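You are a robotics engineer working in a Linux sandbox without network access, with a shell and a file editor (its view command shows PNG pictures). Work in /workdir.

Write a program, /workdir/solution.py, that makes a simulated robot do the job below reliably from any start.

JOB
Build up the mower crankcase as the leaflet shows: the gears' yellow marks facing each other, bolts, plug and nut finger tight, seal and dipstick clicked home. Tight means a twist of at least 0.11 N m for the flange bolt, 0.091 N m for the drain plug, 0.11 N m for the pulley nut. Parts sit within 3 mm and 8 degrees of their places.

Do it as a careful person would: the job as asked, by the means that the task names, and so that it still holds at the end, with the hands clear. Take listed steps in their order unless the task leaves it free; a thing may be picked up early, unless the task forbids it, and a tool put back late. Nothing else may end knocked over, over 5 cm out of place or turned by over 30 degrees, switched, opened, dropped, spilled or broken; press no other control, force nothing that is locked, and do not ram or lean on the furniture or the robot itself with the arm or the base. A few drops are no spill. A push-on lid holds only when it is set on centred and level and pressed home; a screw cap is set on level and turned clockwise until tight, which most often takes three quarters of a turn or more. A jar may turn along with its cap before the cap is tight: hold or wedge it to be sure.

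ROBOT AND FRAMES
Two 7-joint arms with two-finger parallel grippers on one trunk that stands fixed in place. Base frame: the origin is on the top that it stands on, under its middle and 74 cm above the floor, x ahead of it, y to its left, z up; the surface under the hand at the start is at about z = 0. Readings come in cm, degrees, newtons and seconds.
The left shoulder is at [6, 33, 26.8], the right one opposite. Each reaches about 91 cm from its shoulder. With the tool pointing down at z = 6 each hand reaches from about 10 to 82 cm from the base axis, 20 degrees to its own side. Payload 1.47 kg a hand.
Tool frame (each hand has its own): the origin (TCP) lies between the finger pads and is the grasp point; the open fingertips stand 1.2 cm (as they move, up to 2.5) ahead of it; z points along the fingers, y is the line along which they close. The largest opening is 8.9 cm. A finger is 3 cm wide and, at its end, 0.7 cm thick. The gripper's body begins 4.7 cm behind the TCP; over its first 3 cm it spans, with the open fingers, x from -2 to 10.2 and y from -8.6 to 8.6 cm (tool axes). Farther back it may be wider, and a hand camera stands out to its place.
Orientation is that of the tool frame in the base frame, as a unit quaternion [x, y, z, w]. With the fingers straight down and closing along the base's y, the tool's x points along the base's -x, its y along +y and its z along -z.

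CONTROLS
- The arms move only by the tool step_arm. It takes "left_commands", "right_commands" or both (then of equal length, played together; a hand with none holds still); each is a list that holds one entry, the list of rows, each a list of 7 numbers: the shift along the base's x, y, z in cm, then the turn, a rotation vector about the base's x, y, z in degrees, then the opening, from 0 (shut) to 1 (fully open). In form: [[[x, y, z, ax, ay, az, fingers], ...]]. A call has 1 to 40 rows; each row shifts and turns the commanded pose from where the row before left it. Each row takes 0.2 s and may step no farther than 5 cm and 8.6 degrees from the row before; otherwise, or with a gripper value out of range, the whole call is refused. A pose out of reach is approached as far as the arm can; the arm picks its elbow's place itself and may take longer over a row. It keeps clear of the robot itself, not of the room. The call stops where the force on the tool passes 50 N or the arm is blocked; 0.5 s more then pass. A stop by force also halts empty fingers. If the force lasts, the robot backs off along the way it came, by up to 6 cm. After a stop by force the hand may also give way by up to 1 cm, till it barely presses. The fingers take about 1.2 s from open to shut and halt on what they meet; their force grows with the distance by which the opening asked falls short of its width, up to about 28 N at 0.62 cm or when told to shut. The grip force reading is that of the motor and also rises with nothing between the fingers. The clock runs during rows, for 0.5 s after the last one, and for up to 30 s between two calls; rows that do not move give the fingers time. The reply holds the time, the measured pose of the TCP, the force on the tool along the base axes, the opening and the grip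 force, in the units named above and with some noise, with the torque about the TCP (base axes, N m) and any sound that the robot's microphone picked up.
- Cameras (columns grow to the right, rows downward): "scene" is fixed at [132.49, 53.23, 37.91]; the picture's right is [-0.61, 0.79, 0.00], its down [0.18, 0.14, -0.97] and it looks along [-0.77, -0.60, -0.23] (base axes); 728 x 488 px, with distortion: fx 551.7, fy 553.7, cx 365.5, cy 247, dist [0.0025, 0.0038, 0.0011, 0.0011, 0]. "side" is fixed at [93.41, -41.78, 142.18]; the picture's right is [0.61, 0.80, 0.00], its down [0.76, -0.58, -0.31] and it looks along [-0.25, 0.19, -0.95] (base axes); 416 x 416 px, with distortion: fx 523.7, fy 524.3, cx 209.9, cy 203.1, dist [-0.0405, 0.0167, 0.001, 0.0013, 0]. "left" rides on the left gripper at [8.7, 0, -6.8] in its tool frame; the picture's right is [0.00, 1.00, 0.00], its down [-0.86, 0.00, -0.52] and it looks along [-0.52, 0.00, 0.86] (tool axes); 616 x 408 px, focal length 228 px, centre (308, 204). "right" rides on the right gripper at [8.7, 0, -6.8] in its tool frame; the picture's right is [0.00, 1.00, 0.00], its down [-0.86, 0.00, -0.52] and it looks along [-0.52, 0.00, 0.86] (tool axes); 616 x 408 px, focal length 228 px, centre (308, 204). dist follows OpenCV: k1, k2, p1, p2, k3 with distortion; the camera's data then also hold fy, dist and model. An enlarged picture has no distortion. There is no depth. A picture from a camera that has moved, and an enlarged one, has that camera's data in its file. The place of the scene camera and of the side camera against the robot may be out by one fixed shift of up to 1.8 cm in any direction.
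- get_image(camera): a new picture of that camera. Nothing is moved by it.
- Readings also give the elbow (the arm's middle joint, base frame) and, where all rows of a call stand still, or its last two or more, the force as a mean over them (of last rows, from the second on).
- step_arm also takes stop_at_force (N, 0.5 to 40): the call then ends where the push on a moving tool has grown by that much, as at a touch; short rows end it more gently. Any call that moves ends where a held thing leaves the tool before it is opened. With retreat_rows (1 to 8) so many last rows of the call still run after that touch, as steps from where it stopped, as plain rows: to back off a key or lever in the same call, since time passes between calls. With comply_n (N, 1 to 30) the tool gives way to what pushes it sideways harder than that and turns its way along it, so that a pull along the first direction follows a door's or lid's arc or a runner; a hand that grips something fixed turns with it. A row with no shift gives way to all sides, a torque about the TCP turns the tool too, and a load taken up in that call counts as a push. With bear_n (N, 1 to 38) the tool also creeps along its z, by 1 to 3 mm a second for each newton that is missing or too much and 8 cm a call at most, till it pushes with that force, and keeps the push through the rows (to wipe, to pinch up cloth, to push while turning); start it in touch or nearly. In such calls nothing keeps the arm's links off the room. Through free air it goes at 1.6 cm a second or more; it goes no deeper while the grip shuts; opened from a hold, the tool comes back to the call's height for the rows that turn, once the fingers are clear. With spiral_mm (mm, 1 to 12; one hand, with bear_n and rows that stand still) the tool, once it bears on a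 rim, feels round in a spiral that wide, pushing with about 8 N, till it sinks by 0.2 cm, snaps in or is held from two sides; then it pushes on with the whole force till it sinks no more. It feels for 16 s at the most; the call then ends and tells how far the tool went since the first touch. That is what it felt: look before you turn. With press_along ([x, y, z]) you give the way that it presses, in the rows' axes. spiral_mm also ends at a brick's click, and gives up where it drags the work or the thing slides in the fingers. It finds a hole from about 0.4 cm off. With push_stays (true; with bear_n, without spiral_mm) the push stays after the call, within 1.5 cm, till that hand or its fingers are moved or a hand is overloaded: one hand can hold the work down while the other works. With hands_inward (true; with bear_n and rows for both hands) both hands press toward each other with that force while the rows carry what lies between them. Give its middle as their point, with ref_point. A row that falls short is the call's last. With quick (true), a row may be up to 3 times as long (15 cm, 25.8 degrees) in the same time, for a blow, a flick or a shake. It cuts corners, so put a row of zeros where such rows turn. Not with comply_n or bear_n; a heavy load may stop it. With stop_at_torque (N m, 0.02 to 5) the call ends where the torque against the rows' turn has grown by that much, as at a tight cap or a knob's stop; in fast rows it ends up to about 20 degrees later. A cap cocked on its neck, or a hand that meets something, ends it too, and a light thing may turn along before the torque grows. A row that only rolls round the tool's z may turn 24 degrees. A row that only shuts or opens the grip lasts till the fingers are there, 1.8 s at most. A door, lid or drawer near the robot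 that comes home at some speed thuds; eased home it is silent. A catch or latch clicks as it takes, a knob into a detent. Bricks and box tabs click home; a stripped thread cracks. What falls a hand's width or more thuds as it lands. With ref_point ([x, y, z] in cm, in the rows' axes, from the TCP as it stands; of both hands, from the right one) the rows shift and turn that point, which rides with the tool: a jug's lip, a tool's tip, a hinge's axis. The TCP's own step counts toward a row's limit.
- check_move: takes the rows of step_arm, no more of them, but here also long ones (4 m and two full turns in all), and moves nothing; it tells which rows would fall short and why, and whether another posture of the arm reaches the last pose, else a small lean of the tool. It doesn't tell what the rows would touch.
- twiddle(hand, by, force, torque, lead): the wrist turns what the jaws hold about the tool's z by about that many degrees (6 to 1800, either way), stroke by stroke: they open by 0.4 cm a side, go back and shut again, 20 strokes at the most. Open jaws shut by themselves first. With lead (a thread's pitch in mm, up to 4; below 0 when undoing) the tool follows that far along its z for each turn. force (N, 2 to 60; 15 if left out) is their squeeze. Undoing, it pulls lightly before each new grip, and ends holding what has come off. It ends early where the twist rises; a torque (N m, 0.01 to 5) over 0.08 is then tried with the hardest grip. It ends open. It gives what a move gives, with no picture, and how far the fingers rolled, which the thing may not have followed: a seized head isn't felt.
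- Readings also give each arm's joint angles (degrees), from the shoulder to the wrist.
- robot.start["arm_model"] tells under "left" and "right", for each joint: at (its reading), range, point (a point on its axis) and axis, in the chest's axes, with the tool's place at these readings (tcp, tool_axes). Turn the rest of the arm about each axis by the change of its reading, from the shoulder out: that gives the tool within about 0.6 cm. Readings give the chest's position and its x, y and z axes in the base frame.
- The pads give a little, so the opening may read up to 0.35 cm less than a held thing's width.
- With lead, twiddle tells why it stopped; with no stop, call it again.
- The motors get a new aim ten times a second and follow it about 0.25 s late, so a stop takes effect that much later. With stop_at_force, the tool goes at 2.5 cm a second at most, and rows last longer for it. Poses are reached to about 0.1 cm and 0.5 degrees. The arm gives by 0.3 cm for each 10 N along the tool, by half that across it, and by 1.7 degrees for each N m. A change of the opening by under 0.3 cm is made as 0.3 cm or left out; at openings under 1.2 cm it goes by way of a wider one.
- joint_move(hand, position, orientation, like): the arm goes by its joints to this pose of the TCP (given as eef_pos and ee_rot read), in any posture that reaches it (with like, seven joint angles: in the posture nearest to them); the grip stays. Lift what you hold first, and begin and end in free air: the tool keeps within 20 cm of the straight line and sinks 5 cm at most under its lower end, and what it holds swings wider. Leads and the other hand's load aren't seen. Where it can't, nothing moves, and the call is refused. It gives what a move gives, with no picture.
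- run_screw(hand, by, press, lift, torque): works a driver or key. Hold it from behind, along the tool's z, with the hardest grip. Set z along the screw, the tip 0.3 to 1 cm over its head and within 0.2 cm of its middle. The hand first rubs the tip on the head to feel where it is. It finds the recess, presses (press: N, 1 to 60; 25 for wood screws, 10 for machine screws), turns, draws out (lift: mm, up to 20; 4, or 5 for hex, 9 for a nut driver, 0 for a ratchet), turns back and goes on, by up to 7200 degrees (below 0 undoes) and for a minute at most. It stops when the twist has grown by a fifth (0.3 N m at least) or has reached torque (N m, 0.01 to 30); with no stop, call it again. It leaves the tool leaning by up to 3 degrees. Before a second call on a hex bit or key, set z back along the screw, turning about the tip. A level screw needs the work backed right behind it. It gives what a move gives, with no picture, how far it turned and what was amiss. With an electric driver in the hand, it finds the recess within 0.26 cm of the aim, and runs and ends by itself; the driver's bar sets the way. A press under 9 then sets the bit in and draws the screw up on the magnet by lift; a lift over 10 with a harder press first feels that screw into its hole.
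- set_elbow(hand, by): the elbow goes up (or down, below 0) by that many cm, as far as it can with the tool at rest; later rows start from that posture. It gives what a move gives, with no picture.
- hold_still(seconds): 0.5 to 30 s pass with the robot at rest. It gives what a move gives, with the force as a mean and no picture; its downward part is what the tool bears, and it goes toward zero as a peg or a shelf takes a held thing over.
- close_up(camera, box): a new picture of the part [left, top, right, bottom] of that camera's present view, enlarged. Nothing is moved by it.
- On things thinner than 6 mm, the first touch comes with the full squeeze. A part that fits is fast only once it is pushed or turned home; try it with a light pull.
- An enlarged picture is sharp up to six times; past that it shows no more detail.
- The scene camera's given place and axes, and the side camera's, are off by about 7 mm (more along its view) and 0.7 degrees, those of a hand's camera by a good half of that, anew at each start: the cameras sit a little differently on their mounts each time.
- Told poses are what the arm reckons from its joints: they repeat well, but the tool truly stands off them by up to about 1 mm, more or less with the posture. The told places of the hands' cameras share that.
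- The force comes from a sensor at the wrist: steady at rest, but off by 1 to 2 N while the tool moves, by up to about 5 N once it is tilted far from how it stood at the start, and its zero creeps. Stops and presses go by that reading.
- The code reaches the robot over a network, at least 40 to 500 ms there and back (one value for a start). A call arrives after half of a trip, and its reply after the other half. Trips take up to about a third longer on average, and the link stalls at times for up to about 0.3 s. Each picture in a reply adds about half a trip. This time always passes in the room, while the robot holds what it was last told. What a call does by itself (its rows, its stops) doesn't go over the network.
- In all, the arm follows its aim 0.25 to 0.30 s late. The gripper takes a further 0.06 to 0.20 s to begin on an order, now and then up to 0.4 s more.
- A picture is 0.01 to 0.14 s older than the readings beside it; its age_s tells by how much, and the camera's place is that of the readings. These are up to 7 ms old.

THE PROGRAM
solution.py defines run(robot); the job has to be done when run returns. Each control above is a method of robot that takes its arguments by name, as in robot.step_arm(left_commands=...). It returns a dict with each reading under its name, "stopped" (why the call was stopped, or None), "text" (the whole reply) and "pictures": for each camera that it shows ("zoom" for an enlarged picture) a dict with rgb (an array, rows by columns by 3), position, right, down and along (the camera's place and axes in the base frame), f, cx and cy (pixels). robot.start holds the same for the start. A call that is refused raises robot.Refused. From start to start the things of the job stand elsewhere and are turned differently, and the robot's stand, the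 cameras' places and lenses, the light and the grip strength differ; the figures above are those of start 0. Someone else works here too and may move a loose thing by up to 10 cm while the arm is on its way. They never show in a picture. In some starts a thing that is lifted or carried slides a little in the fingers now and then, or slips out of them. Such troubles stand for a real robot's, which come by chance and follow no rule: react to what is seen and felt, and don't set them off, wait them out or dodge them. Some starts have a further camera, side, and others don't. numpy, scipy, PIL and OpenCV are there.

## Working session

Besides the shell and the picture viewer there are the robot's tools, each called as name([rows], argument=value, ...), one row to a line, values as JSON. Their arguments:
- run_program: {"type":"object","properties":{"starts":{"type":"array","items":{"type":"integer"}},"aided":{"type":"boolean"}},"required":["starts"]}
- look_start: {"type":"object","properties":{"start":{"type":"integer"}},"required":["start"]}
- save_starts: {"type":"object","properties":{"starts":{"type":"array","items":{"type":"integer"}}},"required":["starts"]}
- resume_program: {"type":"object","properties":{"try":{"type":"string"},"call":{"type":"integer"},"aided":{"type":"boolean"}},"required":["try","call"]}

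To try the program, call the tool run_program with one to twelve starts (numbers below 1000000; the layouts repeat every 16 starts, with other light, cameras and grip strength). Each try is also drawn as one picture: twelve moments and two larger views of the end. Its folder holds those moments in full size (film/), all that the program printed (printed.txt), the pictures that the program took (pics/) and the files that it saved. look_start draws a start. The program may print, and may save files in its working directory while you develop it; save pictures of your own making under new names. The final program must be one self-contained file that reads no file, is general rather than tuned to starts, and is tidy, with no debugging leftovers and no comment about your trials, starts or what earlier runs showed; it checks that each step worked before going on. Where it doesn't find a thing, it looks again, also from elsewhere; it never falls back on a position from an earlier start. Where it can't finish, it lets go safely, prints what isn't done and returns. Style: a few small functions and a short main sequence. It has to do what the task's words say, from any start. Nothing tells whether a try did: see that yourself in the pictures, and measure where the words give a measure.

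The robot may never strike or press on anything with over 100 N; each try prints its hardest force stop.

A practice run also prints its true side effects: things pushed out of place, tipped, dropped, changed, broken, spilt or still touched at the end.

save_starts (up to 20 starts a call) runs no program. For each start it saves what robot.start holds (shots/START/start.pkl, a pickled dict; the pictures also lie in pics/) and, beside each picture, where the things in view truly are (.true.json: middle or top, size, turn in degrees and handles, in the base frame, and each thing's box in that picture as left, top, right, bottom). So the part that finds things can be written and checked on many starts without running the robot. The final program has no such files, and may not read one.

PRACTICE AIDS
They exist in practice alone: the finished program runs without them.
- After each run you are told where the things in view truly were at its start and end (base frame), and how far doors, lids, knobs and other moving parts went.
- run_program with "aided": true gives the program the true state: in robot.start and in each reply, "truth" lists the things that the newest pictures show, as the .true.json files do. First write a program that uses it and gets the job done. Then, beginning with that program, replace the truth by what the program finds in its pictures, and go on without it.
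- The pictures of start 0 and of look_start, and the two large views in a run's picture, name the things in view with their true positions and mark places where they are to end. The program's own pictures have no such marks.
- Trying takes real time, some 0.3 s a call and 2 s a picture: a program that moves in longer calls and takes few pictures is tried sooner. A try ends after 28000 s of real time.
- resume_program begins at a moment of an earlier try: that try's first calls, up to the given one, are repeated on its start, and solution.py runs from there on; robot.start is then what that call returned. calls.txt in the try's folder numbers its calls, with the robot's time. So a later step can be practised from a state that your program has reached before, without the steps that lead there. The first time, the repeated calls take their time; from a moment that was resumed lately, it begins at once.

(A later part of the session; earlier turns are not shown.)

```bash
cd /workdir && cat src/a_geometry.py src/b_vision.py
```

```text
"""Builds up the mower crankcase as the leaflet shows.

Every part is found with the hand cameras by fitting a model of its edges, picked with a grasp that
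is checked against a height map, measured again in the hand, put in and inspected.
Lengths are in cm, angles in degrees, forces in N. Poses are 4x4 matrices.
"""
import contextlib
import copy
import itertools

import cv2
import numpy as np
from scipy import ndimage, optimize
from scipy.spatial.transform import Rotation

X, Y, Z = np.eye(3)
RANDOM = np.random.default_rng(0)


# ---------------------------------------------------------------- poses

def shift(x=0.0, y=0.0, z=0.0):
    pose = np.eye(4)
    pose[:3, 3] = x, y, z
    return pose


def turn(axis, degrees=1.0):
    pose = np.eye(4)
    pose[:3, :3] = cv2.Rodrigues(np.radians(degrees) * np.asarray(axis, float))[0]
    return pose


def frame(position, axes):
    pose = shift(*position)
    pose[:3, :3] = axes
    return pose


def nudge(pose, step):
    """The pose shifted by step[:3] and turned about its own origin by step[3:], in the outer axes."""
    return frame(pose[:3, 3] + step[:3], turn(step[3:])[:3, :3] @ pose[:3, :3])


def offset(start, end):
    """The step for which nudge(start, step) is end."""
    spin = Rotation.from_matrix(end[:3, :3] @ start[:3, :3].T).as_rotvec()
    return np.r_[end[:3, 3] - start[:3, 3], np.degrees(spin)]


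def carry(pose, points):
    return np.asarray(points) @ pose[:3, :3].T + pose[:3, 3]


def norm(vectors):
    return np.linalg.norm(vectors, axis=-1)


def unit(vectors):
    return vectors / (norm(vectors)[..., None] + 1e-12)


def heading(vector):
    return np.degrees(np.arctan2(vector[1], vector[0]))


def tilt(pose):
    return np.degrees(np.arccos(np.clip(pose[2, 2], -1, 1)))


def wrap(angle, period=360.0):
    return (angle + period / 2) % period - period / 2


inv = np.linalg.inv


# ---------------------------------------------------------------- edge models and their fit

def dotted(corners, spacing):
    """Evenly spaced points along a polyline, each followed by its direction."""
    corners = np.asarray(corners, float)
    run = np.r_[0, np.cumsum(norm(np.diff(corners, axis=0)))]
    count = max(int(run[-1] / spacing), 1)
    at = (np.arange(count) + 0.5) * run[-1] / count
    leg = np.searchsorted(run, at) - 1
    way = unit(corners[leg + 1] - corners[leg])
    return np.c_[corners[leg] + way * (at - run[leg])[:, None], way]


def ring(radius, z, x=0.0, y=0.0, section=None):
    angle = np.radians(np.arange(0, 360.1, 0.5))
    radius = radius * (section(angle) if section else 1)
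    return np.c_[x + radius * np.cos(angle), y + radius * np.sin(angle), z + 0 * angle]


def hexagon(angle):
    """Radius of a hexagon whose flats, one of them towards y, lie at distance 1."""
    return 1 / np.cos(angle % (np.pi / 3) - np.pi / 6)


class Shape:
    """What a part looks like, in its own frame.

    A solid is a closed (radius, z) profile swept round z, with an optional cross-section in place
    of the circle; its corners give edges and it hides what lies behind it, except along the bore.
    Lines are further edges. Pieces are convex point sets that together enclose the solids.
    """

    def __init__(self, *solids, lines=(), bore=0.0, spacing=0.12):
        self.solids, self.pieces, self.bore = [], [], bore
        marks, walls = [dotted(line, spacing) for line in lines], []
        for profile, section in solids:
            profile = np.array(profile, float)
            mask = cv2.fillPoly(np.zeros((1000, 400), 'u1'), [np.int32(profile * 50 + [0.5, 200.5])], 1)
            self.solids.append((cv2.erode(mask, np.ones((3, 3))), section))
            marks += [dotted(ring(r, z, section=section), spacing) for r, z in profile if r > 0]
            for (r0, z0), (r1, z1) in zip(profile, np.roll(profile, -1, 0)):
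                side = dotted([(r0, 0, z0), (r1, 0, z1)], spacing / 2)
                if z1 > z0:
                    ends = [ring(r, z, section=section if section is hexagon else None)[::30]
                            for r, z in ((r0, z0), (r1, z1))]
                    self.pieces.append(np.vstack(np.linspace(*ends, int((z1 - z0) / 0.4) + 2)))
                if z1 - z0 > 0.15 and section is None:
                    walls.append(side)
                elif z1 - z0 > 0.15 and section is hexagon:
                    side = dotted([(r0 * 1.155, 0, z0), (r1 * 1.155, 0, z1)], spacing)
                    marks += [side @ np.kron(np.eye(2), turn(Z, a)[:3, :3]) for a in range(0, 360, 60)]
        self.marks, self.walls = np.vstack(marks), np.vstack(walls or [np.zeros((0, 6))])
        self.size = norm(np.ptp(self.marks[:, :3], axis=0))

    def upper(self, z):
        """The same shape without its edges below this height."""
        shape = copy.copy(self)
        shape.marks, shape.walls = (edges[edges[:, 2] >= z] for edges in (self.marks, self.walls))
        return shape

    def contains(self, points):
        x, y, z = np.moveaxis(points, -1, 0)
        row, inside = np.clip(z * 50 + 200.5, 0, 999).astype(int), np.zeros(x.shape, bool)
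        for mask, section in self.solids:
            radius = np.hypot(x, y) / (section(np.arctan2(y, x)) if section else 1)
            inside |= mask[row, np.minimum(radius * 50 + 0.5, 399).astype(int)] > 0
        return inside & (np.hypot(x, y) >= self.bore)

    def hides(self, points, eye):
        steps = np.arange(0.06, self.size, max(0.1, self.size / 50))[:, None, None]
        return self.contains(points + steps * unit(eye - points)).any(0)

    def edges(self, eye):
        """The corner and outline points that are seen from eye, with their directions."""
        r, _, z, dr, _, dz = self.walls.T
        cosine = (r + (eye[2] - z) * dr / dz) / (np.hypot(*eye[:2]) + 1e-9)
        edges = [self.marks]
        for side in (-1, 1):
            angle = np.arctan2(eye[1], eye[0]) + side * np.arccos(np.clip(cosine, -1, 1))
            c, s = np.cos(angle), np.sin(angle)
            edges.append(np.c_[r * c, r * s, z, dr * c, dr * s, dz][np.abs(cosine) < 1])
        edges = np.vstack(edges)
        return edges[~self.hides(edges[:, :3], eye)] if self.solids else edges


def clearness(tensor, nx, ny):
    """How clearly (0 to 1) the picture changes along (nx, ny) and not across it."""
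    xx, xy, yy = np.moveaxis(tensor, -1, 0)
    along = np.maximum(xx * nx * nx + 2 * xy * nx * ny + yy * ny * ny, 0)
    clear = np.maximum(np.sqrt(along) - np.sqrt(np.maximum(xx + yy - along, 0)), 0)
    return clear / (clear + 0.03)


class View:
    """A picture together with its camera's pose (columns right, down, along)."""

    def __init__(self, picture, pose):
        self.rgb, self.pose, self.f = picture['rgb'], pose, picture['f']
        self.centre = np.array([picture['cx'], picture['cy']]) - 0.5
        self.blind, self.cache = np.zeros(self.rgb.shape[:2], 'u1'), {}
        level = cv2.GaussianBlur(np.log(self.rgb.astype('f4') + 25), (0, 0), 0.9)
        gx, gy = (cv2.Scharr(level, -1, dx, 1 - dx, scale=1 / 32) for dx in (1, 0))
        self.tensor = np.dstack([(gx * gx).mean(2), (gx * gy).mean(2), (gy * gy).mean(2)])

    def project(self, points):
        local = (points - self.pose[:3, 3]) @ self.pose[:3, :3]
        return self.centre + self.f * local[..., :2] / np.maximum(local[..., 2:], 0.1)

    def ray(self, pixels, z):
        """Where the lines of sight through these pixels meet the height z."""
        way = np.insert((np.asarray(pixels) - self.centre) / self.f, 2, 1, axis=-1) @ self.pose[:3, :3].T
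        return self.pose[:3, 3] + way * (z - self.pose[2, 3]) / way[..., 2:]

    def silhouette(self, points, grow=0):
        """Mask of the convex hull round the points."""
        corners = cv2.convexHull(np.int32(self.project(points).clip(-5000, 5000) + 0.5))
        mask = cv2.fillConvexPoly(np.zeros_like(self.blind), corners, 1)
        return cv2.dilate(mask, np.ones((2 * grow + 1,) * 2)) > 0

    def shows(self, points):
        """Which points lie in the picture and outside its blind part (fingers, a held thing)."""
        pixels, corner = self.project(points), np.array(self.blind.shape[::-1]) - 3
        u, v = np.int32(np.clip(pixels, 0, corner)).T
        return ((pixels > 2) & (pixels < corner)).all(-1) & (self.blind[v, u] == 0)

    def trace(self, shape, pose):
        """The shape's visible edge points, their pixels and their normals in the picture."""
        edges = shape.edges(carry(inv(pose), self.pose[:3, 3]))
        edges = edges[self.shows(carry(pose, edges[:, :3]))]
        points = carry(pose, edges[:, :3])
        pixels = self.project(points)
        way = unit(self.project(carry(pose, edges[:, :3] + 0.01 * edges[:, 3:])) - pixels)
        return points, pixels, way[:, ::-1] * [1, -1]

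    def sample(self, image, pixels):
        return cv2.remap(image, pixels.astype('f4'), None, cv2.INTER_LINEAR)

    def contrast(self, pixels, normals):
        """How clearly an edge runs across each normal; pixels has a row of places for each."""
        return clearness(self.sample(self.tensor, pixels), *np.float32(normals.T[..., None]))

    def fields(self, slack):
        """For eight directions, the clearest edge within slack pixels of each pixel."""
        if slack not in self.cache:
            fields = [clearness(self.tensor, np.cos(a), np.sin(a)) for a in np.arange(8, dtype='f4') * np.pi / 8]
            fields = [cv2.blur(cv2.dilate(field, np.ones((2 * slack + 1,) * 2)), (3, 3)) for field in fields]
            self.cache[slack] = np.array(fields, 'f2')
        return self.cache[slack]


def profiles(shape, pose, views, basis, reach):
    """Contrast along each edge point's normal, and how far each basis step moves the point on it."""
    along, slopes, steps = [], [], np.arange(-reach, reach + 0.1, 0.5)
    for view in views:
        points, pixels, normals = view.trace(shape, pose)
        if len(points):
            along.append(view.contrast(pixels[:, None] + steps[:, None] * normals[:, None], normals))
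            moved = points + 0.01 * (basis[:, None, :3]
                                     + np.cross(np.radians(basis[:, None, 3:]), points - pose[:3, 3]))
            slopes.append(((view.project(moved) - pixels) * normals).sum(-1).T * 100)
    if not along:
        return np.zeros((1, len(steps))), np.zeros((1, len(basis)))
    return np.vstack(along), np.vstack(slopes)


def explore(along, slopes, start):
    """Random search, narrowing as it goes, for the step that lays most points on edges."""
    some = RANDOM.permutation(len(along))[:250]
    along, slopes, middle = along[some], slopes[some], along.shape[1] // 2
    mean, root = np.zeros(len(start)), np.eye(len(start))
    for count in (1500, 500, 300, 300, 300, 300):
        width = int(np.clip(np.median(norm(slopes @ root)) * 0.5, 2, 40))
        wide = ndimage.uniform_filter1d(ndimage.maximum_filter1d(along, width, 1), width + 1, 1)
        steps = mean + RANDOM.normal(size=(count, len(start))) @ root.T
        at = np.clip(2 * steps @ slopes.T + middle + 0.5, 0, 2 * middle).astype(int)
        merit = wide[np.arange(len(wide)), at].mean(1) - 0.002 * ((start + steps) ** 2).sum(1)
        best = np.argsort(-merit)[:20]
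        elite = steps[best] - steps[best[:4]].mean(0)
        mean = steps[best[:4]].mean(0)
        root = np.linalg.cholesky(elite.T @ elite / 20 + 0.05 * root @ root.T)
    return mean


def settle(along, slopes, start):
    """The step that lays the points on their nearest edges, by weighted least squares."""
    peaks = np.where(along >= ndimage.maximum_filter1d(along, 3, 1), along, 0)
    left, right = np.roll(along, 1, 1), np.roll(along, -1, 1)
    fine = np.clip((right - left) / (2 * (2 * along - left - right) + 1e-6), -0.5, 0.5)
    at = (np.arange(along.shape[1]) - along.shape[1] // 2 + fine) / 2
    step = np.zeros(len(start))
    for width in (2.0, 1.5, 1.2, 1.0, 0.8, 0.8):
        pull = peaks ** 2 * np.exp(-0.5 * ((at - (slopes @ step)[:, None]) / width) ** 2)
        total = pull.sum(1) + 1e-9
        weighted = slopes.T * (total / (total + 0.15)) * 0.3
        step = np.linalg.solve(weighted @ slopes + np.eye(len(step)),
                               weighted @ ((pull * at).sum(1) / total) - start)
    return step


def fit(shape, pose, views, spread, about=None, searches=1):
    """The pose near the given one that suits the views best, and how well it does (0 to 1).

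    spread tells how far it may be off: three shifts and three turns, in the frame about if one is given.
    """
    about = shift(*pose[:3, 3]) if about is None else about
    basis = (np.kron(np.eye(2), about[:3, :3]) * spread).T[np.array(spread) > 0]
    basis[:, :3] += np.cross(np.radians(basis[:, 3:]), pose[:3, 3] - about[:3, 3])
    step, found = np.zeros(len(basis)), pose
    for search in range(searches):
        scale = 0.4 ** search
        reach = np.percentile(norm(profiles(shape, found, views, basis * scale, 1)[1]), 90)
        along, slopes = profiles(shape, found, views, basis * scale, int(np.clip(2.5 * reach, 6, 120)))
        step += scale * explore(along, slopes, step)
        found = nudge(pose, step @ basis)
    for _ in range(3):
        step += settle(*profiles(shape, found, views, basis, 7), step)
        found = nudge(pose, step @ basis)
    return found, match(shape, found, views)


def match(shape, pose, views):
    return float(profiles(shape, pose, views, np.eye(6)[:1], 1)[0].max(1).mean())
```

```bash
cd /workdir && cat src/c_models.py src/d_search.py
```

```text
# ---------------------------------------------------------------- the case and its parts
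# Places are given in the case's frame: under its middle, at the height of the table.

BOARD, RIM = 1.0, 9.48
LID = RIM + 0.2
CRANK, CAM_BORE, GOVERNOR_PIN = (0, -1.85), (0, 3.55), (0, -5.45)
CRANK_STEPS = [(1.4, 7.63), (1.1, 9.4), (1.0, 13.5), (0.8, 15.5), (0.5, 17.15)]
BOLT_HOLES = [(5.1, 8.46), (-5.1, -8.46), (5.1, -8.46), (-5.1, 8.46)]
DOWEL_HOLES = [(-6.05, -4.0), (6.05, 4.0)]
DIPSTICK_HOLE, DRAIN_HOLE = (2.9, -5.95), (2.2, 5.15)


def rounded_box(x, y, radius, z):
    angles = np.radians([90 * k + a for k in range(5) for a in (0, 30, 60, 90)][:17])
    corners = np.repeat([(1, 1), (-1, 1), (-1, -1), (1, -1), (1, 1)], 4, 0)[:17] * [x - radius, y - radius]
    return np.c_[corners + radius * np.c_[np.cos(angles), np.sin(angles)], np.full(17, z)]


def joint_face(z):
    """The outline that case, gasket and cover share: a rounded box with six eyes."""
    lines = [[(-2.5, 8.77 * s, z), (2.5, 8.77 * s, z)] for s in (1, -1)]
    lines += [[(5.42 * s, -5.9 * s, z), (5.42 * s, 3.1 * s, z)] for s in (1, -1)]
    for x, y in BOLT_HOLES + DOWEL_HOLES:
        corner = (x, y) in BOLT_HOLES
        eye = ring(1.1 if corner else 1.04, z, x, y)[1:]
        lines += [ring(0.45 if corner else 0.55, z, x, y),
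                  np.roll(eye, 230 - 2 * round(heading((x, 0.6 * y * corner))), 0)[:460]]
    return lines


def teeth(count, root, tooth_at):
    """Cross-section of a gear of radius 1 with a tooth at the angle tooth_at."""
    def section(angle):
        phase = np.abs(wrap((np.degrees(angle) - tooth_at) * count / 360, 1))
        return np.interp(phase, (0.035, 0.175, 0.25), (1, (1 + root) / 2, root))
    return section


def rod(*profile, section=None):
    return [(0, profile[0][1]), *profile, (0, profile[-1][1])], section


def tube(*profile):
    return profile, None


class Part:
    """A kind of part. Its frame has the origin under it and stands as it is built in.

    rests: the tilts in which it may lie about. period: the turn about z after which its shape looks
    the same (0 if it is round). mark: a spot of yellow paint. flat: the edge of a D-shaped hole.
    """

    def __init__(self, name, colour, shape, rests=(0,), period=0, count=1, mark=None, flat=None, pieces=None):
        self.name, self.colour, self.shape, self.count = name, colour, shape, count
        self.rests, self.period, self.mark, self.flat = rests, period, mark, flat
        self.pieces = pieces or shape.pieces
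        self.points = np.vstack(self.pieces)
        self.height, self.radius = self.points[:, 2].max(), norm(self.points[:, :2]).max()
        self.middle, self.flip = np.array([0, 0, self.height / 2]), shift(z=self.height) @ turn(X, 180)

    def attitudes(self, rest):
        """Ways to lie on a level top at this tilt, with the middle over the origin."""
        upright = rest % 180 == 0
        step = np.clip(30 / self.radius, 4, 20) if upright else 15
        for angle in np.arange(0, max(self.period, 1) if upright else 360, step):
            pose = turn(Z, angle) @ turn(Y, rest) @ shift(*-self.middle)
            yield shift(z=-carry(pose, self.points)[:, 2].min()) @ pose


def slab(lines, bottom=0.0):
    points = np.vstack([dotted(line, 0.7)[:, :3] for line in lines])
    return np.vstack([points, points * [1, 1, 0] + bottom * Z])


def band(z):
    """Convex pieces that together make up the gasket."""
    outer, inner = rounded_box(5.42, 8.77, 2.87, z), rounded_box(4.7, 8.05, 2.15, z)
    return [*(slab([outer[k:k + 3], inner[k:k + 3]]) for k in range(15)),
            *(slab([ring(1.1, z, *hole)]) for hole in BOLT_HOLES + DOWEL_HOLES)]


CASE = Shape(lines=[*joint_face(RIM), rounded_box(4.7, 8.05, 2.15, RIM)], spacing=0.2)
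CRANK_GEAR = Part('crank gear', 'grey', Shape(
    rod((1.97, 0), (1.97, 0.98), section=teeth(16, 0.77, 90)), rod((1.45, 0.98), (1.45, 1.8)),
    lines=[ring(1.16, 1.8)], bore=1.15), period=22.5, mark=(0, 1.33, 1.85))
CAMSHAFT = Part('camshaft', 'grey', Shape(
    rod((3.8, 2.7), (3.8, 3.62), section=teeth(32, 0.875, 95.625)),
    rod((0.7, 3.62), (0.7, 5.72), (0.52, 6.0)), rod((0.52, 0), (0.7, 0.28), (0.7, 2.7)),
    lines=[ring(2.9, 3.62), ring(1.1, 3.62)], spacing=0.15), rests=(0, 41), period=11.25, mark=(0, -2.2, 3.62))
GOVERNOR_GEAR = Part('governor gear', 'grey', Shape(
    rod((1.97, 0), (1.97, 0.92), section=teeth(16, 0.77, 101.25)), rod((1.22, 0.92), (1.22, 1.37)),
    lines=[ring(0.84, 1.39), ring(0.335, 1.39)]), period=22.5)
SPOOL = Part('governor spool', 'red', Shape(
    rod((0.9, 0), (0.9, 0.15), (0.62, 0.15), (0.62, 1.68), (0.52, 1.8)), spacing=0.08), rests=(0, 99, 180))
THRUST_WASHER = Part('thrust washer', 'orange', Shape(tube((0.98, 0), (1.7, 0), (1.7, 0.19), (0.98, 0.19))))
BEARING = Part('bearing', 'blue', Shape(
    tube((0.98, 0), (2.0, 0), (2.0, 1.1), (1.92, 1.2), (1.03, 1.2), (0.98, 1.1)),
    lines=[ring(1.67, 1.2), ring(1.27, 1.2)]))
DOWEL = Part('dowel', 'steel', Shape(
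    rod((0.37, 0), (0.5, 0.14), (0.5, 2.26), (0.37, 2.4)), spacing=0.08), rests=(0, 65, 90), count=2)
GASKET = Part('gasket', 'green', Shape(
    lines=[*joint_face(0.2), rounded_box(4.7, 8.05, 2.15, 0.2)], spacing=0.2), period=180, pieces=band(0.2))
BOSSES = [ring(2.2, 3.1, *CRANK), ring(0.85, 2.1, *DIPSTICK_HOLE), ring(0.93, 2.35, *DRAIN_HOLE)]
COVER = Part('cover', 'grey', Shape(lines=[
    *joint_face(1.6), *BOSSES, ring(1.74, 3.1, *CRANK), ring(0.54, 2.1, *DIPSTICK_HOLE),
    ring(0.57, 2.35, *DRAIN_HOLE)], spacing=0.2),
    period=360, pieces=[slab(joint_face(1.6)), *(slab([boss], 1.6) for boss in BOSSES)])
BOLT = Part('bolt', 'steel', Shape(
    rod((0.3, 0), (0.38, 0.1), (0.38, 2.58), (0.9, 2.58), (0.9, 2.71)),
    rod((0.652, 2.71), (0.652, 3.61), (0.575, 3.7), section=hexagon), spacing=0.1),
    rests=(0, 55, 78, 100, 180), period=60, count=4)
SEAL = Part('seal', 'red', Shape(tube(
    (0.96, 0.1), (1.06, 0), (1.5, 0), (1.6, 0.1), (1.6, 0.9), (1.5, 1.0), (1.06, 1.0), (0.96, 0.9))), rests=(0, 35))
DIPSTICK = Part('dipstick', 'yellow', Shape(rod(
    (0.11, 0), (0.2, 0.1), (0.2, 3.33), (0.34, 3.33), (0.47, 3.47), (0.47, 4.04), (1.0, 4.04), (1.0, 5.67),
    (0.8, 5.8)), spacing=0.1), rests=(0, 90))
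PLUG = Part('drain plug', 'yellow', Shape(
    rod((0.355, 0), (0.47, 0.12), (0.47, 0.9), (1.0, 0.9), (1.0, 1.02)),
    rod((0.8, 1.02), (0.8, 2.1), section=hexagon), spacing=0.1), rests=(0, 98, 180), period=60)
PULLEY = Part('pulley', 'grey', Shape(
    rod((2.7, 0), (2.7, 0.18), (1.9, 0.8), (1.9, 1.2), (2.7, 1.82), (2.7, 2.0)), lines=[ring(0.84, 2.0)], bore=0.8),
    flat=Shape(lines=[[(-0.5, y, z), (0.5, y, z)] for y, z in ((-0.67, 2.0), (-0.6, 1.92))], spacing=0.03))
PULLEY_WASHER = Part('pulley washer', 'grey', Shape(tube((0.57, 0), (1.48, 0), (1.48, 0.3), (0.57, 0.3))))
NUT = Part('nut', 'steel', Shape(
    rod((0.82, 0), (0.82, 1.1), section=hexagon), lines=[ring(0.61, 1.1), ring(0.61, 0)], bore=0.53, spacing=0.08),
    rests=(0, 30, 90), period=60)
LARGE = [CAMSHAFT, BEARING, PULLEY, CRANK_GEAR, GOVERNOR_GEAR, DIPSTICK, PLUG, SEAL, SPOOL, THRUST_WASHER,
         PULLEY_WASHER]
SMALL = [BOLT, NUT, DOWEL]
KIT = [part for part in [GASKET, COVER, *LARGE, *SMALL] for _ in range(part.count)]

# The fittings of the kit's board, as boxes: middle x, middle y, half length, half width, top.
CASE_BOXES = [(0, 0, 6.2, 9.6, RIM), (0, 0, 7.1, 5.1, RIM), (-9.2, -1.85, 3.2, 3.6, 8.3), (*CRANK, 1, 1, 17.2)]
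FITTINGS = [(0, 0, 16, 41, BOARD), (0, 0, 7.5, 11, 1.8), (5, 17.5, 1.15, 1.15, 5.0), (9.5, -25, 1.3, 1.3, 2.5),
            (13, 24.5, 1.15, 1.15, 2.2), (7, -39, 0.3, 0.3, 2.2), (5, -16.5, 0.85, 0.85, 2.1),
            (5, -16.5, 1.9, 0.25, 1.9), (5, 33, 0.45, 0.45, 2.3), (5, 33, 1.7, 0.25, 1.9),
            *[(13, y, 1.15, 1.15, 1.8) for y in (-9, -4)], *[(-8, y, 6.3, 0.35, 2.0) for y in (-22, -33)],
            *[(13, y, 0.95, 0.95, 3.55) for y in (2, 7.5, 13, 18.5)]]
TABLE_FRONT, LEAFLET_FRONT = 69.5, 31.0


# ---------------------------------------------------------------- finding things in pictures

class Thing:
    """One part, its pose and how well that suits the pictures."""

    def __init__(self, part, pose, score=1.0):
        self.part, self.pose, self.score = part, pose, score
        self.vague = False

    @property
    def middle(self):
        return carry(self.pose, self.part.middle)

    @property
    def points(self):
        return carry(self.pose, self.part.points)

    @property
    def on_case(self):
        return self.middle[2] > 5.7

    def overlaps(self, other):
        return norm((self.middle - other.middle)[:2]) < 0.5 + min(self.part.radius, other.part.radius)

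    def gap_to(self, other):
        """From this thing's middle to the other's nearest point, seen from above."""
        return norm((other.points - self.middle)[:, :2]).min()

    def same(self, other):
        """Whether the other thing, which is well seen, is what was taken for this one."""
        return self.gap_to(other) < 0.6 if self.vague else self.part is other.part and self.overlaps(other)


CAMERA = frame([8.66, 0, -6.8], np.array([[0, 1, 0], [-0.856, 0, -0.517], [-0.517, 0, 0.856]]).T)


def calibrate(views, case):
    """The camera's true place on the hand, the case's pose and the error left, in pixels."""
    points = CASE.marks[::10, :3]
    seen = [view.project(carry(fit(CASE, case, [view], (.8, .8, .8, .5, .5, .5), searches=2)[0], points))
            for _, view in views]

    def errors(x):
        for tool, view in views:
            view.pose = tool @ nudge(CAMERA, x[:6])
        placed = carry(nudge(case, np.r_[x[6:8], 0, 0, 0, x[8]]), points)
        return np.ravel([view.project(placed) - pixels for (_, view), pixels in zip(views, seen)])

    x = optimize.least_squares(errors, np.zeros(9)).x
    return nudge(CAMERA, x[:6]), nudge(case, np.r_[x[6:8], 0, 0, 0, x[8]]), errors(x).std()


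def scan(shape, poses, view, reach, step):
    """Each pose slid sideways, by up to reach, to where its edges match best; the best come first."""
    slides = np.mgrid[-reach:reach + 1e-6:step, -reach:reach + 1e-6:step, 0:1].reshape(3, -1).T
    slack = round(0.6 * step * view.f / norm(poses[0][:3, 3] - view.pose[:3, 3]))
    fields, found = view.fields(max(slack, 1)), []
    for pose in poses:
        points, _, normals = view.trace(shape, pose)
        if len(points) > 20:
            some = np.linspace(0, len(points) - 1, min(len(points), 120)).astype(int)
            bins = np.round(np.arctan2(normals[some, 1], normals[some, 0]) * 8 / np.pi).astype(int) % 8
            u, v = np.moveaxis(view.project(points[some] + slides[:, None]) + 0.5, -1, 0).astype(int)
            merit = fields[bins, v.clip(0, fields.shape[1] - 1), u.clip(0, fields.shape[2] - 1)].mean(1)
            found.append((merit.max(), shift(*slides[merit.argmax()]) @ pose))
    return [pose for _, pose in sorted(found, key=lambda entry: -entry[0])]


def tints(view):
    """Logarithm of red over green and of blue over green for every pixel."""
    level = np.log(cv2.GaussianBlur(view.rgb.astype('f4'), (0, 0), 1) + 8)
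    return level[..., ::2] - level[..., 1:2]


def colours(view):
    """Masks of the parts' colours, judged against the tint of the wooden board."""
    tint = tints(view) - view.wood
    wooden = (np.abs(tint + [0, 0.03]) < [0.15, 0.1]).all(-1)
    red, blue = np.moveaxis(tint - (np.median(tint[wooden], 0) if wooden.mean() > 0.1 else 0), -1, 0)
    grey = (blue > 0.11) & (blue < 0.45) & (red > -0.24) & (red < 0.2)
    return {'grey': grey, 'steel': grey & (view.rgb[..., 1] > 32), 'blue': blue > 0.45,
            'red': (red > 0.38) & (blue > -0.35), 'orange': (red > 0.15) & (blue < -0.2) & (red > -0.6 * blue),
            'yellow': (blue < -0.5) & (red < 0.45), 'green': (red < -0.25) & (blue < 0.4)}


def box_corners(x, y, half_x, half_y, top):
    return np.array(list(itertools.product((x - half_x, x + half_x), (y - half_y, y + half_y), (0, top))))


def floor_at(case, point):
    x, y, _ = carry(inv(case), point)
    return BOARD if abs(x) < FITTINGS[0][2] and abs(y) < FITTINGS[0][3] else 0.0


def yellowness(part, pose, views):
    """How yellow the views are, at most, where the part's mark should be."""
    spot = carry(pose, part.mark)[None]
    seen = [view.sample(view.rgb, view.project(spot)[None])[0, 0] + 8.0 for view in views if view.shows(spot)[0]]
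    return max((np.log(green / blue) for _, green, blue in seen), default=0.0)


def orient(part, pose, views):
    """The pose turned about the part's axis so that its flats or its mark lie as in the views."""
    if part.mark:
        turns, merit = np.arange(0, 360, part.period), lambda turned: yellowness(part, turned, views)
    elif part.flat:
        turns, merit = np.arange(0, 360, 2), lambda turned: match(part.flat, turned, views)
    else:
        turns, merit = range(0, 60 if part.period == 60 else 1, 8), lambda turned: match(part.shape, turned, views)
    return max((pose @ turn(Z, angle) for angle in turns), key=merit)


def guesses(part, spots, floor, view):
    """Likely poses of a part whose patch in the view covers these spots."""
    middle = spots.mean(0)
    spread, ways = np.linalg.eigh(np.cov(spots[:, :2].T))
    place = shift(*cv2.minEnclosingCircle(np.float32(spots[:, :2]))[0], floor)
    slender = part.height > 3 * part.radius
    for rest in part.rests:
        poses = [place @ attitude for attitude in part.attitudes(rest)]
        if slender and rest % 180:
            for way in (ways[:, 1], -ways[:, 1]) if spread[1] > 1.5 * spread[0] else ():
                yield place @ turn(Z, heading(way)) @ next(part.attitudes(rest))
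        else:
            reach = 0.5 + 0.3 * norm(spots - middle).max()
            yield from scan(part.shape, poses, view, reach, 0.08 + 0.05 * reach)[:2]


def coverage(part, pose, view, patch):
    """How well (0 to 1) the part would cover a patch of the picture and little else."""
    body = view.silhouette(carry(pose, part.points))
    if part.shape.solids:
        rows, columns = np.nonzero(body)
        behind = view.ray(np.c_[columns, rows], carry(pose, part.points)[:, 2].min())
        body[rows, columns] = part.shape.hides(carry(inv(pose), behind), carry(inv(pose), view.pose[:3, 3]))
    shared = (body & patch).sum()
    return shared / patch.sum() * (shared / (body.sum() + 1)) ** 0.3


def patches(view, mask):
    """Each patch of the mask as its pixels, their convex hull and the radius (cm) of the circle round it."""
    scale = view.f / view.pose[2, 3] / 1.1
    mask = cv2.morphologyEx(mask.astype('u1'), cv2.MORPH_OPEN, np.ones((3, 3)))
    mask = cv2.morphologyEx(mask, cv2.MORPH_CLOSE, np.ones((int(0.35 * scale) | 1,) * 2))
    for outline in cv2.findContours(mask, cv2.RETR_EXTERNAL, cv2.CHAIN_APPROX_SIMPLE)[0]:
        if cv2.contourArea(cv2.convexHull(outline)) > 0.25 * scale ** 2:
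            hull = cv2.fillConvexPoly(np.zeros_like(mask), cv2.convexHull(outline), 1) > 0
            yield hull & (mask > 0), hull, cv2.minEnclosingCircle(outline)[1] / scale


def candidates(part, views, mask, case, *likely):
    """The Things of this kind that the patches of the mask, which belongs to the first view, may be."""
    view, lean = views[0], 30 / (part.shape.size + 1)
    for pixels, hull, radius in patches(view, mask):
        if not 0.5 * part.radius < radius < 0.9 * part.shape.size:
            continue
        patch = hull if part in (GASKET, COVER, BEARING) else pixels
        half = min(part.height / 2, part.radius)
        floor = floor_at(case, view.ray(np.argwhere(patch).mean(0)[::-1], BOARD + half))
        spots = view.ray(np.argwhere(patch)[:, ::-1], floor + half)
        for pose in [*likely, *guesses(part, spots, floor, view)]:
            pose = fit(part.shape, orient(part, pose, views), views, (.25, .25, .4, lean, lean, lean))[0]
            if part.period == 60:
                pose = fit(part.shape, orient(part, pose, views), views, (.1, .1, .2, 4, 4, 4))[0]
            pose = orient(part, pose, views) if part.mark or part.flat else pose
            score = match(part.shape, pose, views) * coverage(part, pose, view, patch)
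            if part.mark and yellowness(part, pose, views) < 0.7:
                score *= 0.6
            yield Thing(part, pose, score * view.shows(carry(pose, part.points)).mean())


def hunt(thing, views):
    """The ways in which the thing may lie near its place, judged by edges alone."""
    part, poses = thing.part, [thing.pose]
    for rest in {*part.rests, 15, 30, 50}:
        attitudes = [shift(*thing.middle[:2], thing.points[:, 2].min()) @ way for way in part.attitudes(rest)]
        poses += scan(part.shape, attitudes, views[0], 1.6, 0.12)[:2]
    for pose in poses:
        pose = fit(part.shape, pose, views, (.15, .15, 1.0, 7, 7, 7), searches=2)[0]
        pose, score = fit(part.shape, orient(part, pose, views), views, (.1, .1, .2, 3, 3, 3))
        yield Thing(part, orient(part, pose, views) if part.mark or part.flat else pose, score)


def level(thing, views):
    """Sets a thing that stands nearly level quite level, unless the views speak against it."""
    shape, pose = thing.part.shape, thing.pose
    spin = np.degrees(np.cross(pose[:3, 2], Z)) * np.sign(pose[2, 2])
    if norm(spin) < 12:
        upright = shift(*thing.middle) @ turn(spin) @ shift(*-thing.middle) @ pose
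        upright, score = fit(shape, upright, views, (.05, .05, .1, 0, 0, 1))
        thing.pose = upright if score > match(shape, pose, views) - 0.02 else pose


def changes(before, view):
    """Mask of what looks different in two views of the case from nearly the same place."""
    old = before.sample(before.rgb, before.project(view.ray(np.dstack(np.indices(view.blind.shape)[::-1]), RIM)))
    new, old = (cv2.GaussianBlur(np.log(rgb.astype('f4') + 25), (0, 0), 1) for rgb in (view.rgb, old))
    new -= np.median(new - old, (0, 1))
    beyond = np.maximum(new - cv2.dilate(old, np.ones((3, 3))), cv2.erode(old, np.ones((3, 3))) - new)
    return beyond.max(2) > 0.12


def free_colours(view, case, known):
    """The colour masks without the case, the known things and what lies beyond the table."""
    ahead = view.ray(np.dstack(np.indices(view.blind.shape)[::-1]), 0)[..., 0]
    free = (ahead < TABLE_FRONT + 1) & (ahead > LEAFLET_FRONT - 5) & (view.blind == 0)
    for box in CASE_BOXES:
        free &= ~view.silhouette(carry(case, box_corners(*box)), 2)
    for thing in known:
        if thing.part is not GASKET:
            free &= ~view.silhouette(thing.points, 2)
    masks = {name: mask & free for name, mask in colours(view).items()}
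    masks['green'] &= view.silhouette(carry(case, box_corners(*FITTINGS[0])))
    return masks


def inventory(views, case, wanted):
    """The wanted parts that the views show. Small steel parts are only noted, each as a standing bolt."""
    things = []
    for group in ([GASKET, COVER], LARGE):
        masks = [free_colours(view, case, things) for view in views]
        seen = [thing for part in group if part in wanted for view, mask in zip(views, masks)
                for thing in candidates(part, [view], mask[part.colour], case)]
        for thing in sorted(seen, key=lambda thing: -thing.score):
            if thing.score > 0.3 and not any(thing.part is other.part or thing.overlaps(other) for other in things):
                things.append(thing)
    spots = []
    for view in views:
        for pixels, _, radius in patches(view, free_colours(view, case, things)['steel']):
            place = view.ray(np.argwhere(pixels).mean(0)[::-1], 2.0) * [1, 1, 0]
            if radius < 4:
                spots.append(Thing(BOLT, shift(*place), (tints(view) - view.wood)[pixels, 1].mean()))
    for spot in sorted(spots, key=lambda spot: -spot.score):
        if not any(spot.overlaps(other) for other in things):
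            spot.vague = True
            things.append(spot)
    return things
```

```bash
cd /workdir && cat src/e_hand.py
```

```text
# ---------------------------------------------------------------- hands and the room they need

FULL_GAP = 8.88


class Failure(Exception):
    """A step did not work; the message tells what was seen or felt."""


class Slip(Failure):
    """A part has left the fingers on its way."""


class Refusal(Failure):
    """The robot has refused a call."""


class OutOfSight(Failure):
    """No camera can be brought to see a place."""


def fingertip(gap):
    """How far the fingertips stand ahead of the TCP at this opening."""
    return 5.5 * np.sqrt(1 - ((gap - 1.79) / 11) ** 2) - 3.0


def skin(x, y, z, spacing):
    """Points on the faces of the box with these ranges."""
    axes = [np.linspace(low, high, int(np.ceil(abs(high - low) / spacing)) + 1) for low, high in (x, y, z)]
    grid = np.stack(np.meshgrid(*axes, indexing='ij'), -1)
    outer = np.ones(grid.shape[:3], bool)
    outer[1:-1, 1:-1, 1:-1] = False
    return grid[outer]


PAD = np.vstack([skin((-1.25, 1.25), (0, 0.7), (-0.3, 0), 0.3), skin((-1.55, 1.55), (0, 0.7), (-3.9, -0.3), 0.35)])
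FINGER = [PAD, skin((-0.9, 0.9), (0.7, 1.15), (-3.9, -0.9), 0.5), skin((-1.5, 1.5), (0.1, 1.7), (-5.2, -3.9), 0.6),
          skin((-1.5, 1.5), (0.1, 3.4), (-6.0, -5.2), 0.7), skin((-1.0, 1.0), (0.1, 4.4), (-8.0, -6.0), 0.8)]
BODY = np.vstack([skin((-2.3, 3.6), (-5.3, 5.3), (-8, -4.6), 0.8), skin((-6, 5), (-5.3, 5.3), (-28, -7.8), 1.5),
                  skin((7.5, 12), (-2.6, 2.6), (-11, -5.8), 1.0)])


def fingers(gap):
    """The pieces of both fingers, as points in the tool's frame."""
    return [(piece + [0, gap / 2, fingertip(gap)]) * [1, side, 1] for side in (1, -1) for piece in FINGER]


def gripper(*gaps):
    return np.vstack([BODY, *(piece for gap in gaps for piece in fingers(gap))])


class Relief:
    """Height of whatever stands at each spot round the case."""
    CELL, CORNER = 0.1, np.array([-45, -75])

    def __init__(self, case):
        self.to_case = inv(case)
        x, y = np.mgrid[:800, :1500] * self.CELL + self.CORNER[:, None, None]
        self.height = np.clip((LEAFLET_FRONT + 1 - case[0, 3] - x) * 2.5, 0, 30) * (np.abs(y + case[1, 3]) < 28)
        self.height = self.height.astype('f4')
        for box in FITTINGS + CASE_BOXES[2:3]:
            self.add(box_corners(*box))
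        self.add(rounded_box(5.42, 8.77, 2.87, RIM))
        self.add(rounded_box(4.7, 8.05, 2.15, 6.0), replace=True)
        self.add(box_corners(-3, CRANK[1], 2, 0.7, 7.0))
        for centre, steps in [*[(hole, [(1.1, RIM)]) for hole in BOLT_HOLES + DOWEL_HOLES],
                              (CRANK, [(3.2, 7.0), *CRANK_STEPS]), (GOVERNOR_PIN, [(0.8, 7.6), (0.3, 10.25)])]:
            for radius, top in steps:
                self.add(ring(radius, top, *centre))

    def add(self, points, replace=False):
        """Raises the convex hull of the points (in the case's frame) to the highest of them."""
        cells = np.int32((points[:, 1::-1] - self.CORNER[::-1]) / self.CELL + 0.5)
        (left, top), (right, bottom) = cells.min(0).clip(0), cells.max(0).clip(0) + 1
        height = self.height[top:bottom, left:right]
        inside = cv2.fillConvexPoly(np.zeros(height.shape, 'u1'), cv2.convexHull(cells - np.int32([left, top])), 1) > 0
        height[inside] = np.maximum(height[inside] * (not replace), points[:, 2].max())

    def with_parts(self, things):
        """A copy in which these things stand too."""
        relief = copy.copy(self)
        relief.height = self.height.copy()
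        for thing in things:
            for piece in thing.part.pieces:
                relief.add(carry(self.to_case @ thing.pose, piece))
        return relief

    def above(self, points):
        """How high each of the points (in the base frame) is above what stands there."""
        x, y, z = np.moveaxis(carry(self.to_case, points) - [*self.CORNER, 0], -1, 0)
        return z - self.height[np.int32(x / self.CELL + 0.5).clip(0, 799), np.int32(y / self.CELL + 0.5).clip(0, 1499)]

    def clearance(self, pose, points):
        return self.above(carry(pose, points)).min()

    def leeway(self, pose, points):
        """How far, up to 0.8, the points at this pose may stray sideways and stay clear; below 0 if they touch."""
        free = -1
        for reach in (0, 0.1, 0.2, 0.35, 0.55, 0.8):
            if min(self.clearance(shift(*reach * way) @ pose, points) for way in (X, Y, -X, -Y)) < 0.05:
                break
            free = reach
        return free

    def hidden(self, thing, eye):
        """The share of the thing's upper half that cannot be seen from eye."""
        tops = thing.points[thing.points[:, 2] > thing.middle[2]][::3]
        return (self.above(np.linspace(tops, eye[None], 60)[3:]) < 0).any(0).mean()

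    def grown(self, margin):
        relief = copy.copy(self)
        relief.height = cv2.dilate(self.height, np.ones((2 * round(margin / self.CELL) + 1,) * 2))
        return relief


def downward(position, yaw, pitch=0.0):
    """Tool pose with the fingers down; at yaw 0 the camera is on the robot's side."""
    return shift(*position) @ turn(Z, yaw) @ turn(Y, 180 + pitch)


def strides(start, goal, pace):
    """Equal rows, of pace cm at most, that lead from one pose to the other."""
    step = offset(start, goal)
    count = int(max(norm(step[:3]) / pace, norm(step[3:]) / 8)) + 1
    return [step / count] * count


class Hand:
    """One arm with its gripper and camera."""

    def __init__(self, robot, name, readings):
        self.robot, self.name, self.readings = robot, name, readings
        self.side = 1 if name == 'left' else -1
        self.model = {key: np.array(value) for key, value in robot.start['arm_model'][name].items()}
        self.aim, self.opening = self.pose, FULL_GAP
        self.camera, self.case, self.wood = CAMERA, None, None
        self.load, self.source, self.snapped = None, None, False

    @property
    def pose(self):
        return frame(self.reading('eef_pos'), Rotation.from_quat(self.reading('ee_rot')).as_matrix())

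    @property
    def gap(self):
        return float(self.reading('finger_gap'))

    @property
    def held(self):
        """The pose of the held part."""
        return self.pose @ self.load.pose

    def outward(self, point):
        """The level direction from the shoulder to a point."""
        return unit((point - self.model['point'][0]) * [1, 1, 0])

    def reading(self, key):
        return np.array(self.readings[f'{self.name}_{key}'])

    def call(self, control, **arguments):
        try:
            reply = getattr(self.robot, control)(**arguments)
        except self.robot.Refused as refusal:
            raise Refusal(refusal) from refusal
        self.readings.update(reply)
        self.snapped |= 'snap' in reply['text']
        if self.load and 'left the tool' in (reply['stopped'] or ''):
            name, self.load, self.aim = self.load.part.name, None, self.pose
            raise Slip(f'the {name} slipped out of the fingers')
        return reply

    def forward(self, joints):
        """The tool's pose, and a point and the axis of each joint, at these joint angles."""
        chain, points, axes = shift(*self.robot.start['chest position']), [], []
        for point, axis, angle in zip(self.model['point'], self.model['axis'], joints - self.model['at']):
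            points.append(carry(chain, point))
            axes.append(chain[:3, :3] @ axis)
            spin = turn(unit(axis), angle)
            chain = chain @ shift(*(point - spin[:3, :3] @ point)) @ spin
        return chain @ frame(self.model['tcp'], self.model['tool_axes'].T), np.array(points), np.array(axes)

    def joints_for(self, pose):
        """Joint angles that reach the pose with the elbow high and off the leaflet, or None."""
        bearing = heading(pose[:2, 3] - 20 * pose[:2, 2] - self.model['point'][0, :2])
        joints = np.array([-self.side * bearing, 20, 0, 85, 0, 75, 0])
        joints[6] = self.side * wrap(heading(self.forward(joints)[0][:3, 1]) - heading(pose[:3, 1])) * -1
        for _ in range(25):
            reached, points, axes = self.forward(joints)
            error = offset(reached, pose) * [1, 1, 1, 0.35, 0.35, 0.35]
            if np.abs(error).max() < 0.03:
                joints[6] = wrap(joints[6])
                fits = joints[1] < (58.5 if joints[0] > -8 else 75) and joints[3] > 28 and abs(joints[6]) < 168
                return joints if fits and -90 < joints[5] < 170 and abs(joints[4]) < 165 else None
            slopes = np.vstack([np.cross(axes, reached[:3, 3] - points).T, 20 * axes.T]) * [1, 1, 0, 1, 1, 1, 1]
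            step = np.degrees(slopes.T @ np.linalg.solve(slopes @ slopes.T + np.eye(6), error))
            joints = joints + step / max(1, np.abs(step).max() / 25)
        return None

    def points(self):
        """The gripper and what it holds, as points in the tool's frame."""
        return np.vstack([gripper(self.gap), *([self.load.points] if self.load else [])])

    def rows(self, rows, **options):
        """Plays rows of shifts and turns; tells why the call stopped, if it did."""
        for first in range(0, len(rows), 40):
            commands = [[*map(float, row), float(self.opening / FULL_GAP)] for row in rows[first:first + 40]]
            stopped = self.call('step_arm', **{f'{self.name}_commands': [commands]}, **options)['stopped']
            if stopped or 'bear_n' in options:
                self.aim = self.pose
                return stopped
            for row in commands:
                self.aim = nudge(self.aim, row[:6])
        return None

    def move(self, goal, pace=4.0, rest=1, **options):
        """Straight to the goal, pace cm a row; tells why the call stopped, if it did."""
        return self.rows(strides(self.aim, goal, pace) + [np.zeros(6)] * rest, **options)

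    def go(self, goal, pace=4.0, rest=1):
        stopped = self.move(goal, pace, rest)
        if 'left the tool' in (stopped or ''):
            stopped = self.move(goal, pace, rest)
        if stopped:
            raise Failure(f'the {self.name} arm stopped: {stopped}')

    def feel(self, goal, pace=0.45, force=6):
        """Slowly to the goal or to the first touch; tells how far from the goal it ended."""
        self.aim = self.pose
        self.move(goal, pace, stop_at_force=force)
        return norm(offset(self.pose, goal)[:3])

    def sink(self, distance, force=6):
        """Straight down by this far, or until it pushes with this force."""
        self.feel(shift(z=-distance) @ self.pose, 0.2, force)

    def push(self, distance, force):
        """Down by this far with up to this force, allowing for the arm, which gives way upwards and outwards."""
        step = (distance + 0.03 * force) * Z + 0.007 * force * self.outward(self.pose[:3, 3])
        self.aim = self.pose
        self.move(shift(*-step) @ self.pose, 0.15, **({'stop_at_force': force} if force <= 40 else {}))

    def rise(self, distance, pace=1.5):
        self.go(shift(z=distance) @ self.aim, pace, rest=0)

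    def grip(self, opening):
        self.opening = float(np.clip(opening, 0, FULL_GAP))
        if self.rows([np.zeros(6)]):
            self.rows([np.zeros(6)])

    def back_off(self, distance):
        self.go(self.aim @ shift(z=-distance), 1.5, rest=0)

    def swing(self, goal, joints):
        """To the goal by the joints or, where that is refused, straight."""
        quaternion = Rotation.from_matrix(goal[:3, :3]).as_quat()
        try:
            stopped = self.call('joint_move', hand=self.name, position=goal[:3, 3].tolist(),
                                orientation=quaternion.tolist(), like=joints.tolist())['stopped']
            self.aim = self.pose if stopped else goal
        except Refusal:
            stopped = self.move(goal, rest=0)
        if stopped:
            raise Failure(f'the {self.name} arm stopped: {stopped}')

    def travel(self, goal, relief):
        """To the goal through free air: up as far as needed, across, and down."""
        points, now, relief = self.points(), self.aim, relief.grown(0.8)
        ends = [(now, self.reading('joint angles')), (goal, self.joints_for(goal))]
        for level in np.arange(min(now[2, 3], goal[2, 3]), 45, 2.0) if ends[1][1] is not None else ():
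            for k, pose in enumerate((now, goal)):
                raised = shift(z=max(level - pose[2, 3], 0)) @ pose
                joints = self.joints_for(raised)
                ends[k] = ends[k] if joints is None else (raised, joints)
            (start, first), (end, last) = ends
            sweep = np.abs(last - first).max()
            postures = np.linspace(first, last, int(sweep / 110) + 2)
            stops = [start, *(self.forward(joints)[0] for joints in postures[1:-1]), end]
            arcs = (self.forward(joints)[0] for joints in np.linspace(first, last, 40))
            chords = (nudge(a, share * offset(a, b))
                      for a, b in zip(stops, stops[1:]) for share in np.linspace(0, 1, 20))
            if all(relief.clearance(pose, points) > 1.0 for pose in itertools.chain(arcs, chords)):
                if start[2, 3] > now[2, 3] + 0.05:
                    self.go(start, rest=0)
                for stop, joints in zip(stops[1:], postures[1:]):
                    self.swing(stop, joints) if sweep > 20 else self.go(stop, rest=0)
                return self.go(goal)
        raise Failure(f'the {self.name} arm finds no free way')

    def look(self, points=None, margin=0.6):
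        """A picture from this hand, enlarged round the points (base frame) if any are given."""
        pose = self.pose @ self.camera
        if points is None:
            view = View(self.call('get_image', camera=self.name)['pictures'][self.name], pose)
        else:
            whole = self.robot.start['pictures'][self.name]
            local, size = carry(inv(pose), points), np.array(whole['rgb'].shape[1::-1])
            pixels = [whole['cx'], whole['cy']] + whole['f'] * local[:, :2] / local[:, 2:].clip(1)
            half = np.maximum(np.ptp(pixels, axis=0) / 2 + margin * whole['f'] / local[:, 2].min(), size / 12)
            middle = np.clip((pixels.min(0) + pixels.max(0)) / 2, size / 12, size * 11 / 12)
            box = np.int32(np.clip([middle - half, middle + half], 0, size)).ravel().tolist()
            view = View(self.call('close_up', camera=self.name, box=box)['pictures']['zoom'], pose)
        for piece in fingers(self.gap):
            view.blind |= view.silhouette(carry(self.pose, piece), 2)
        view.wood = self.wood
        return view
```

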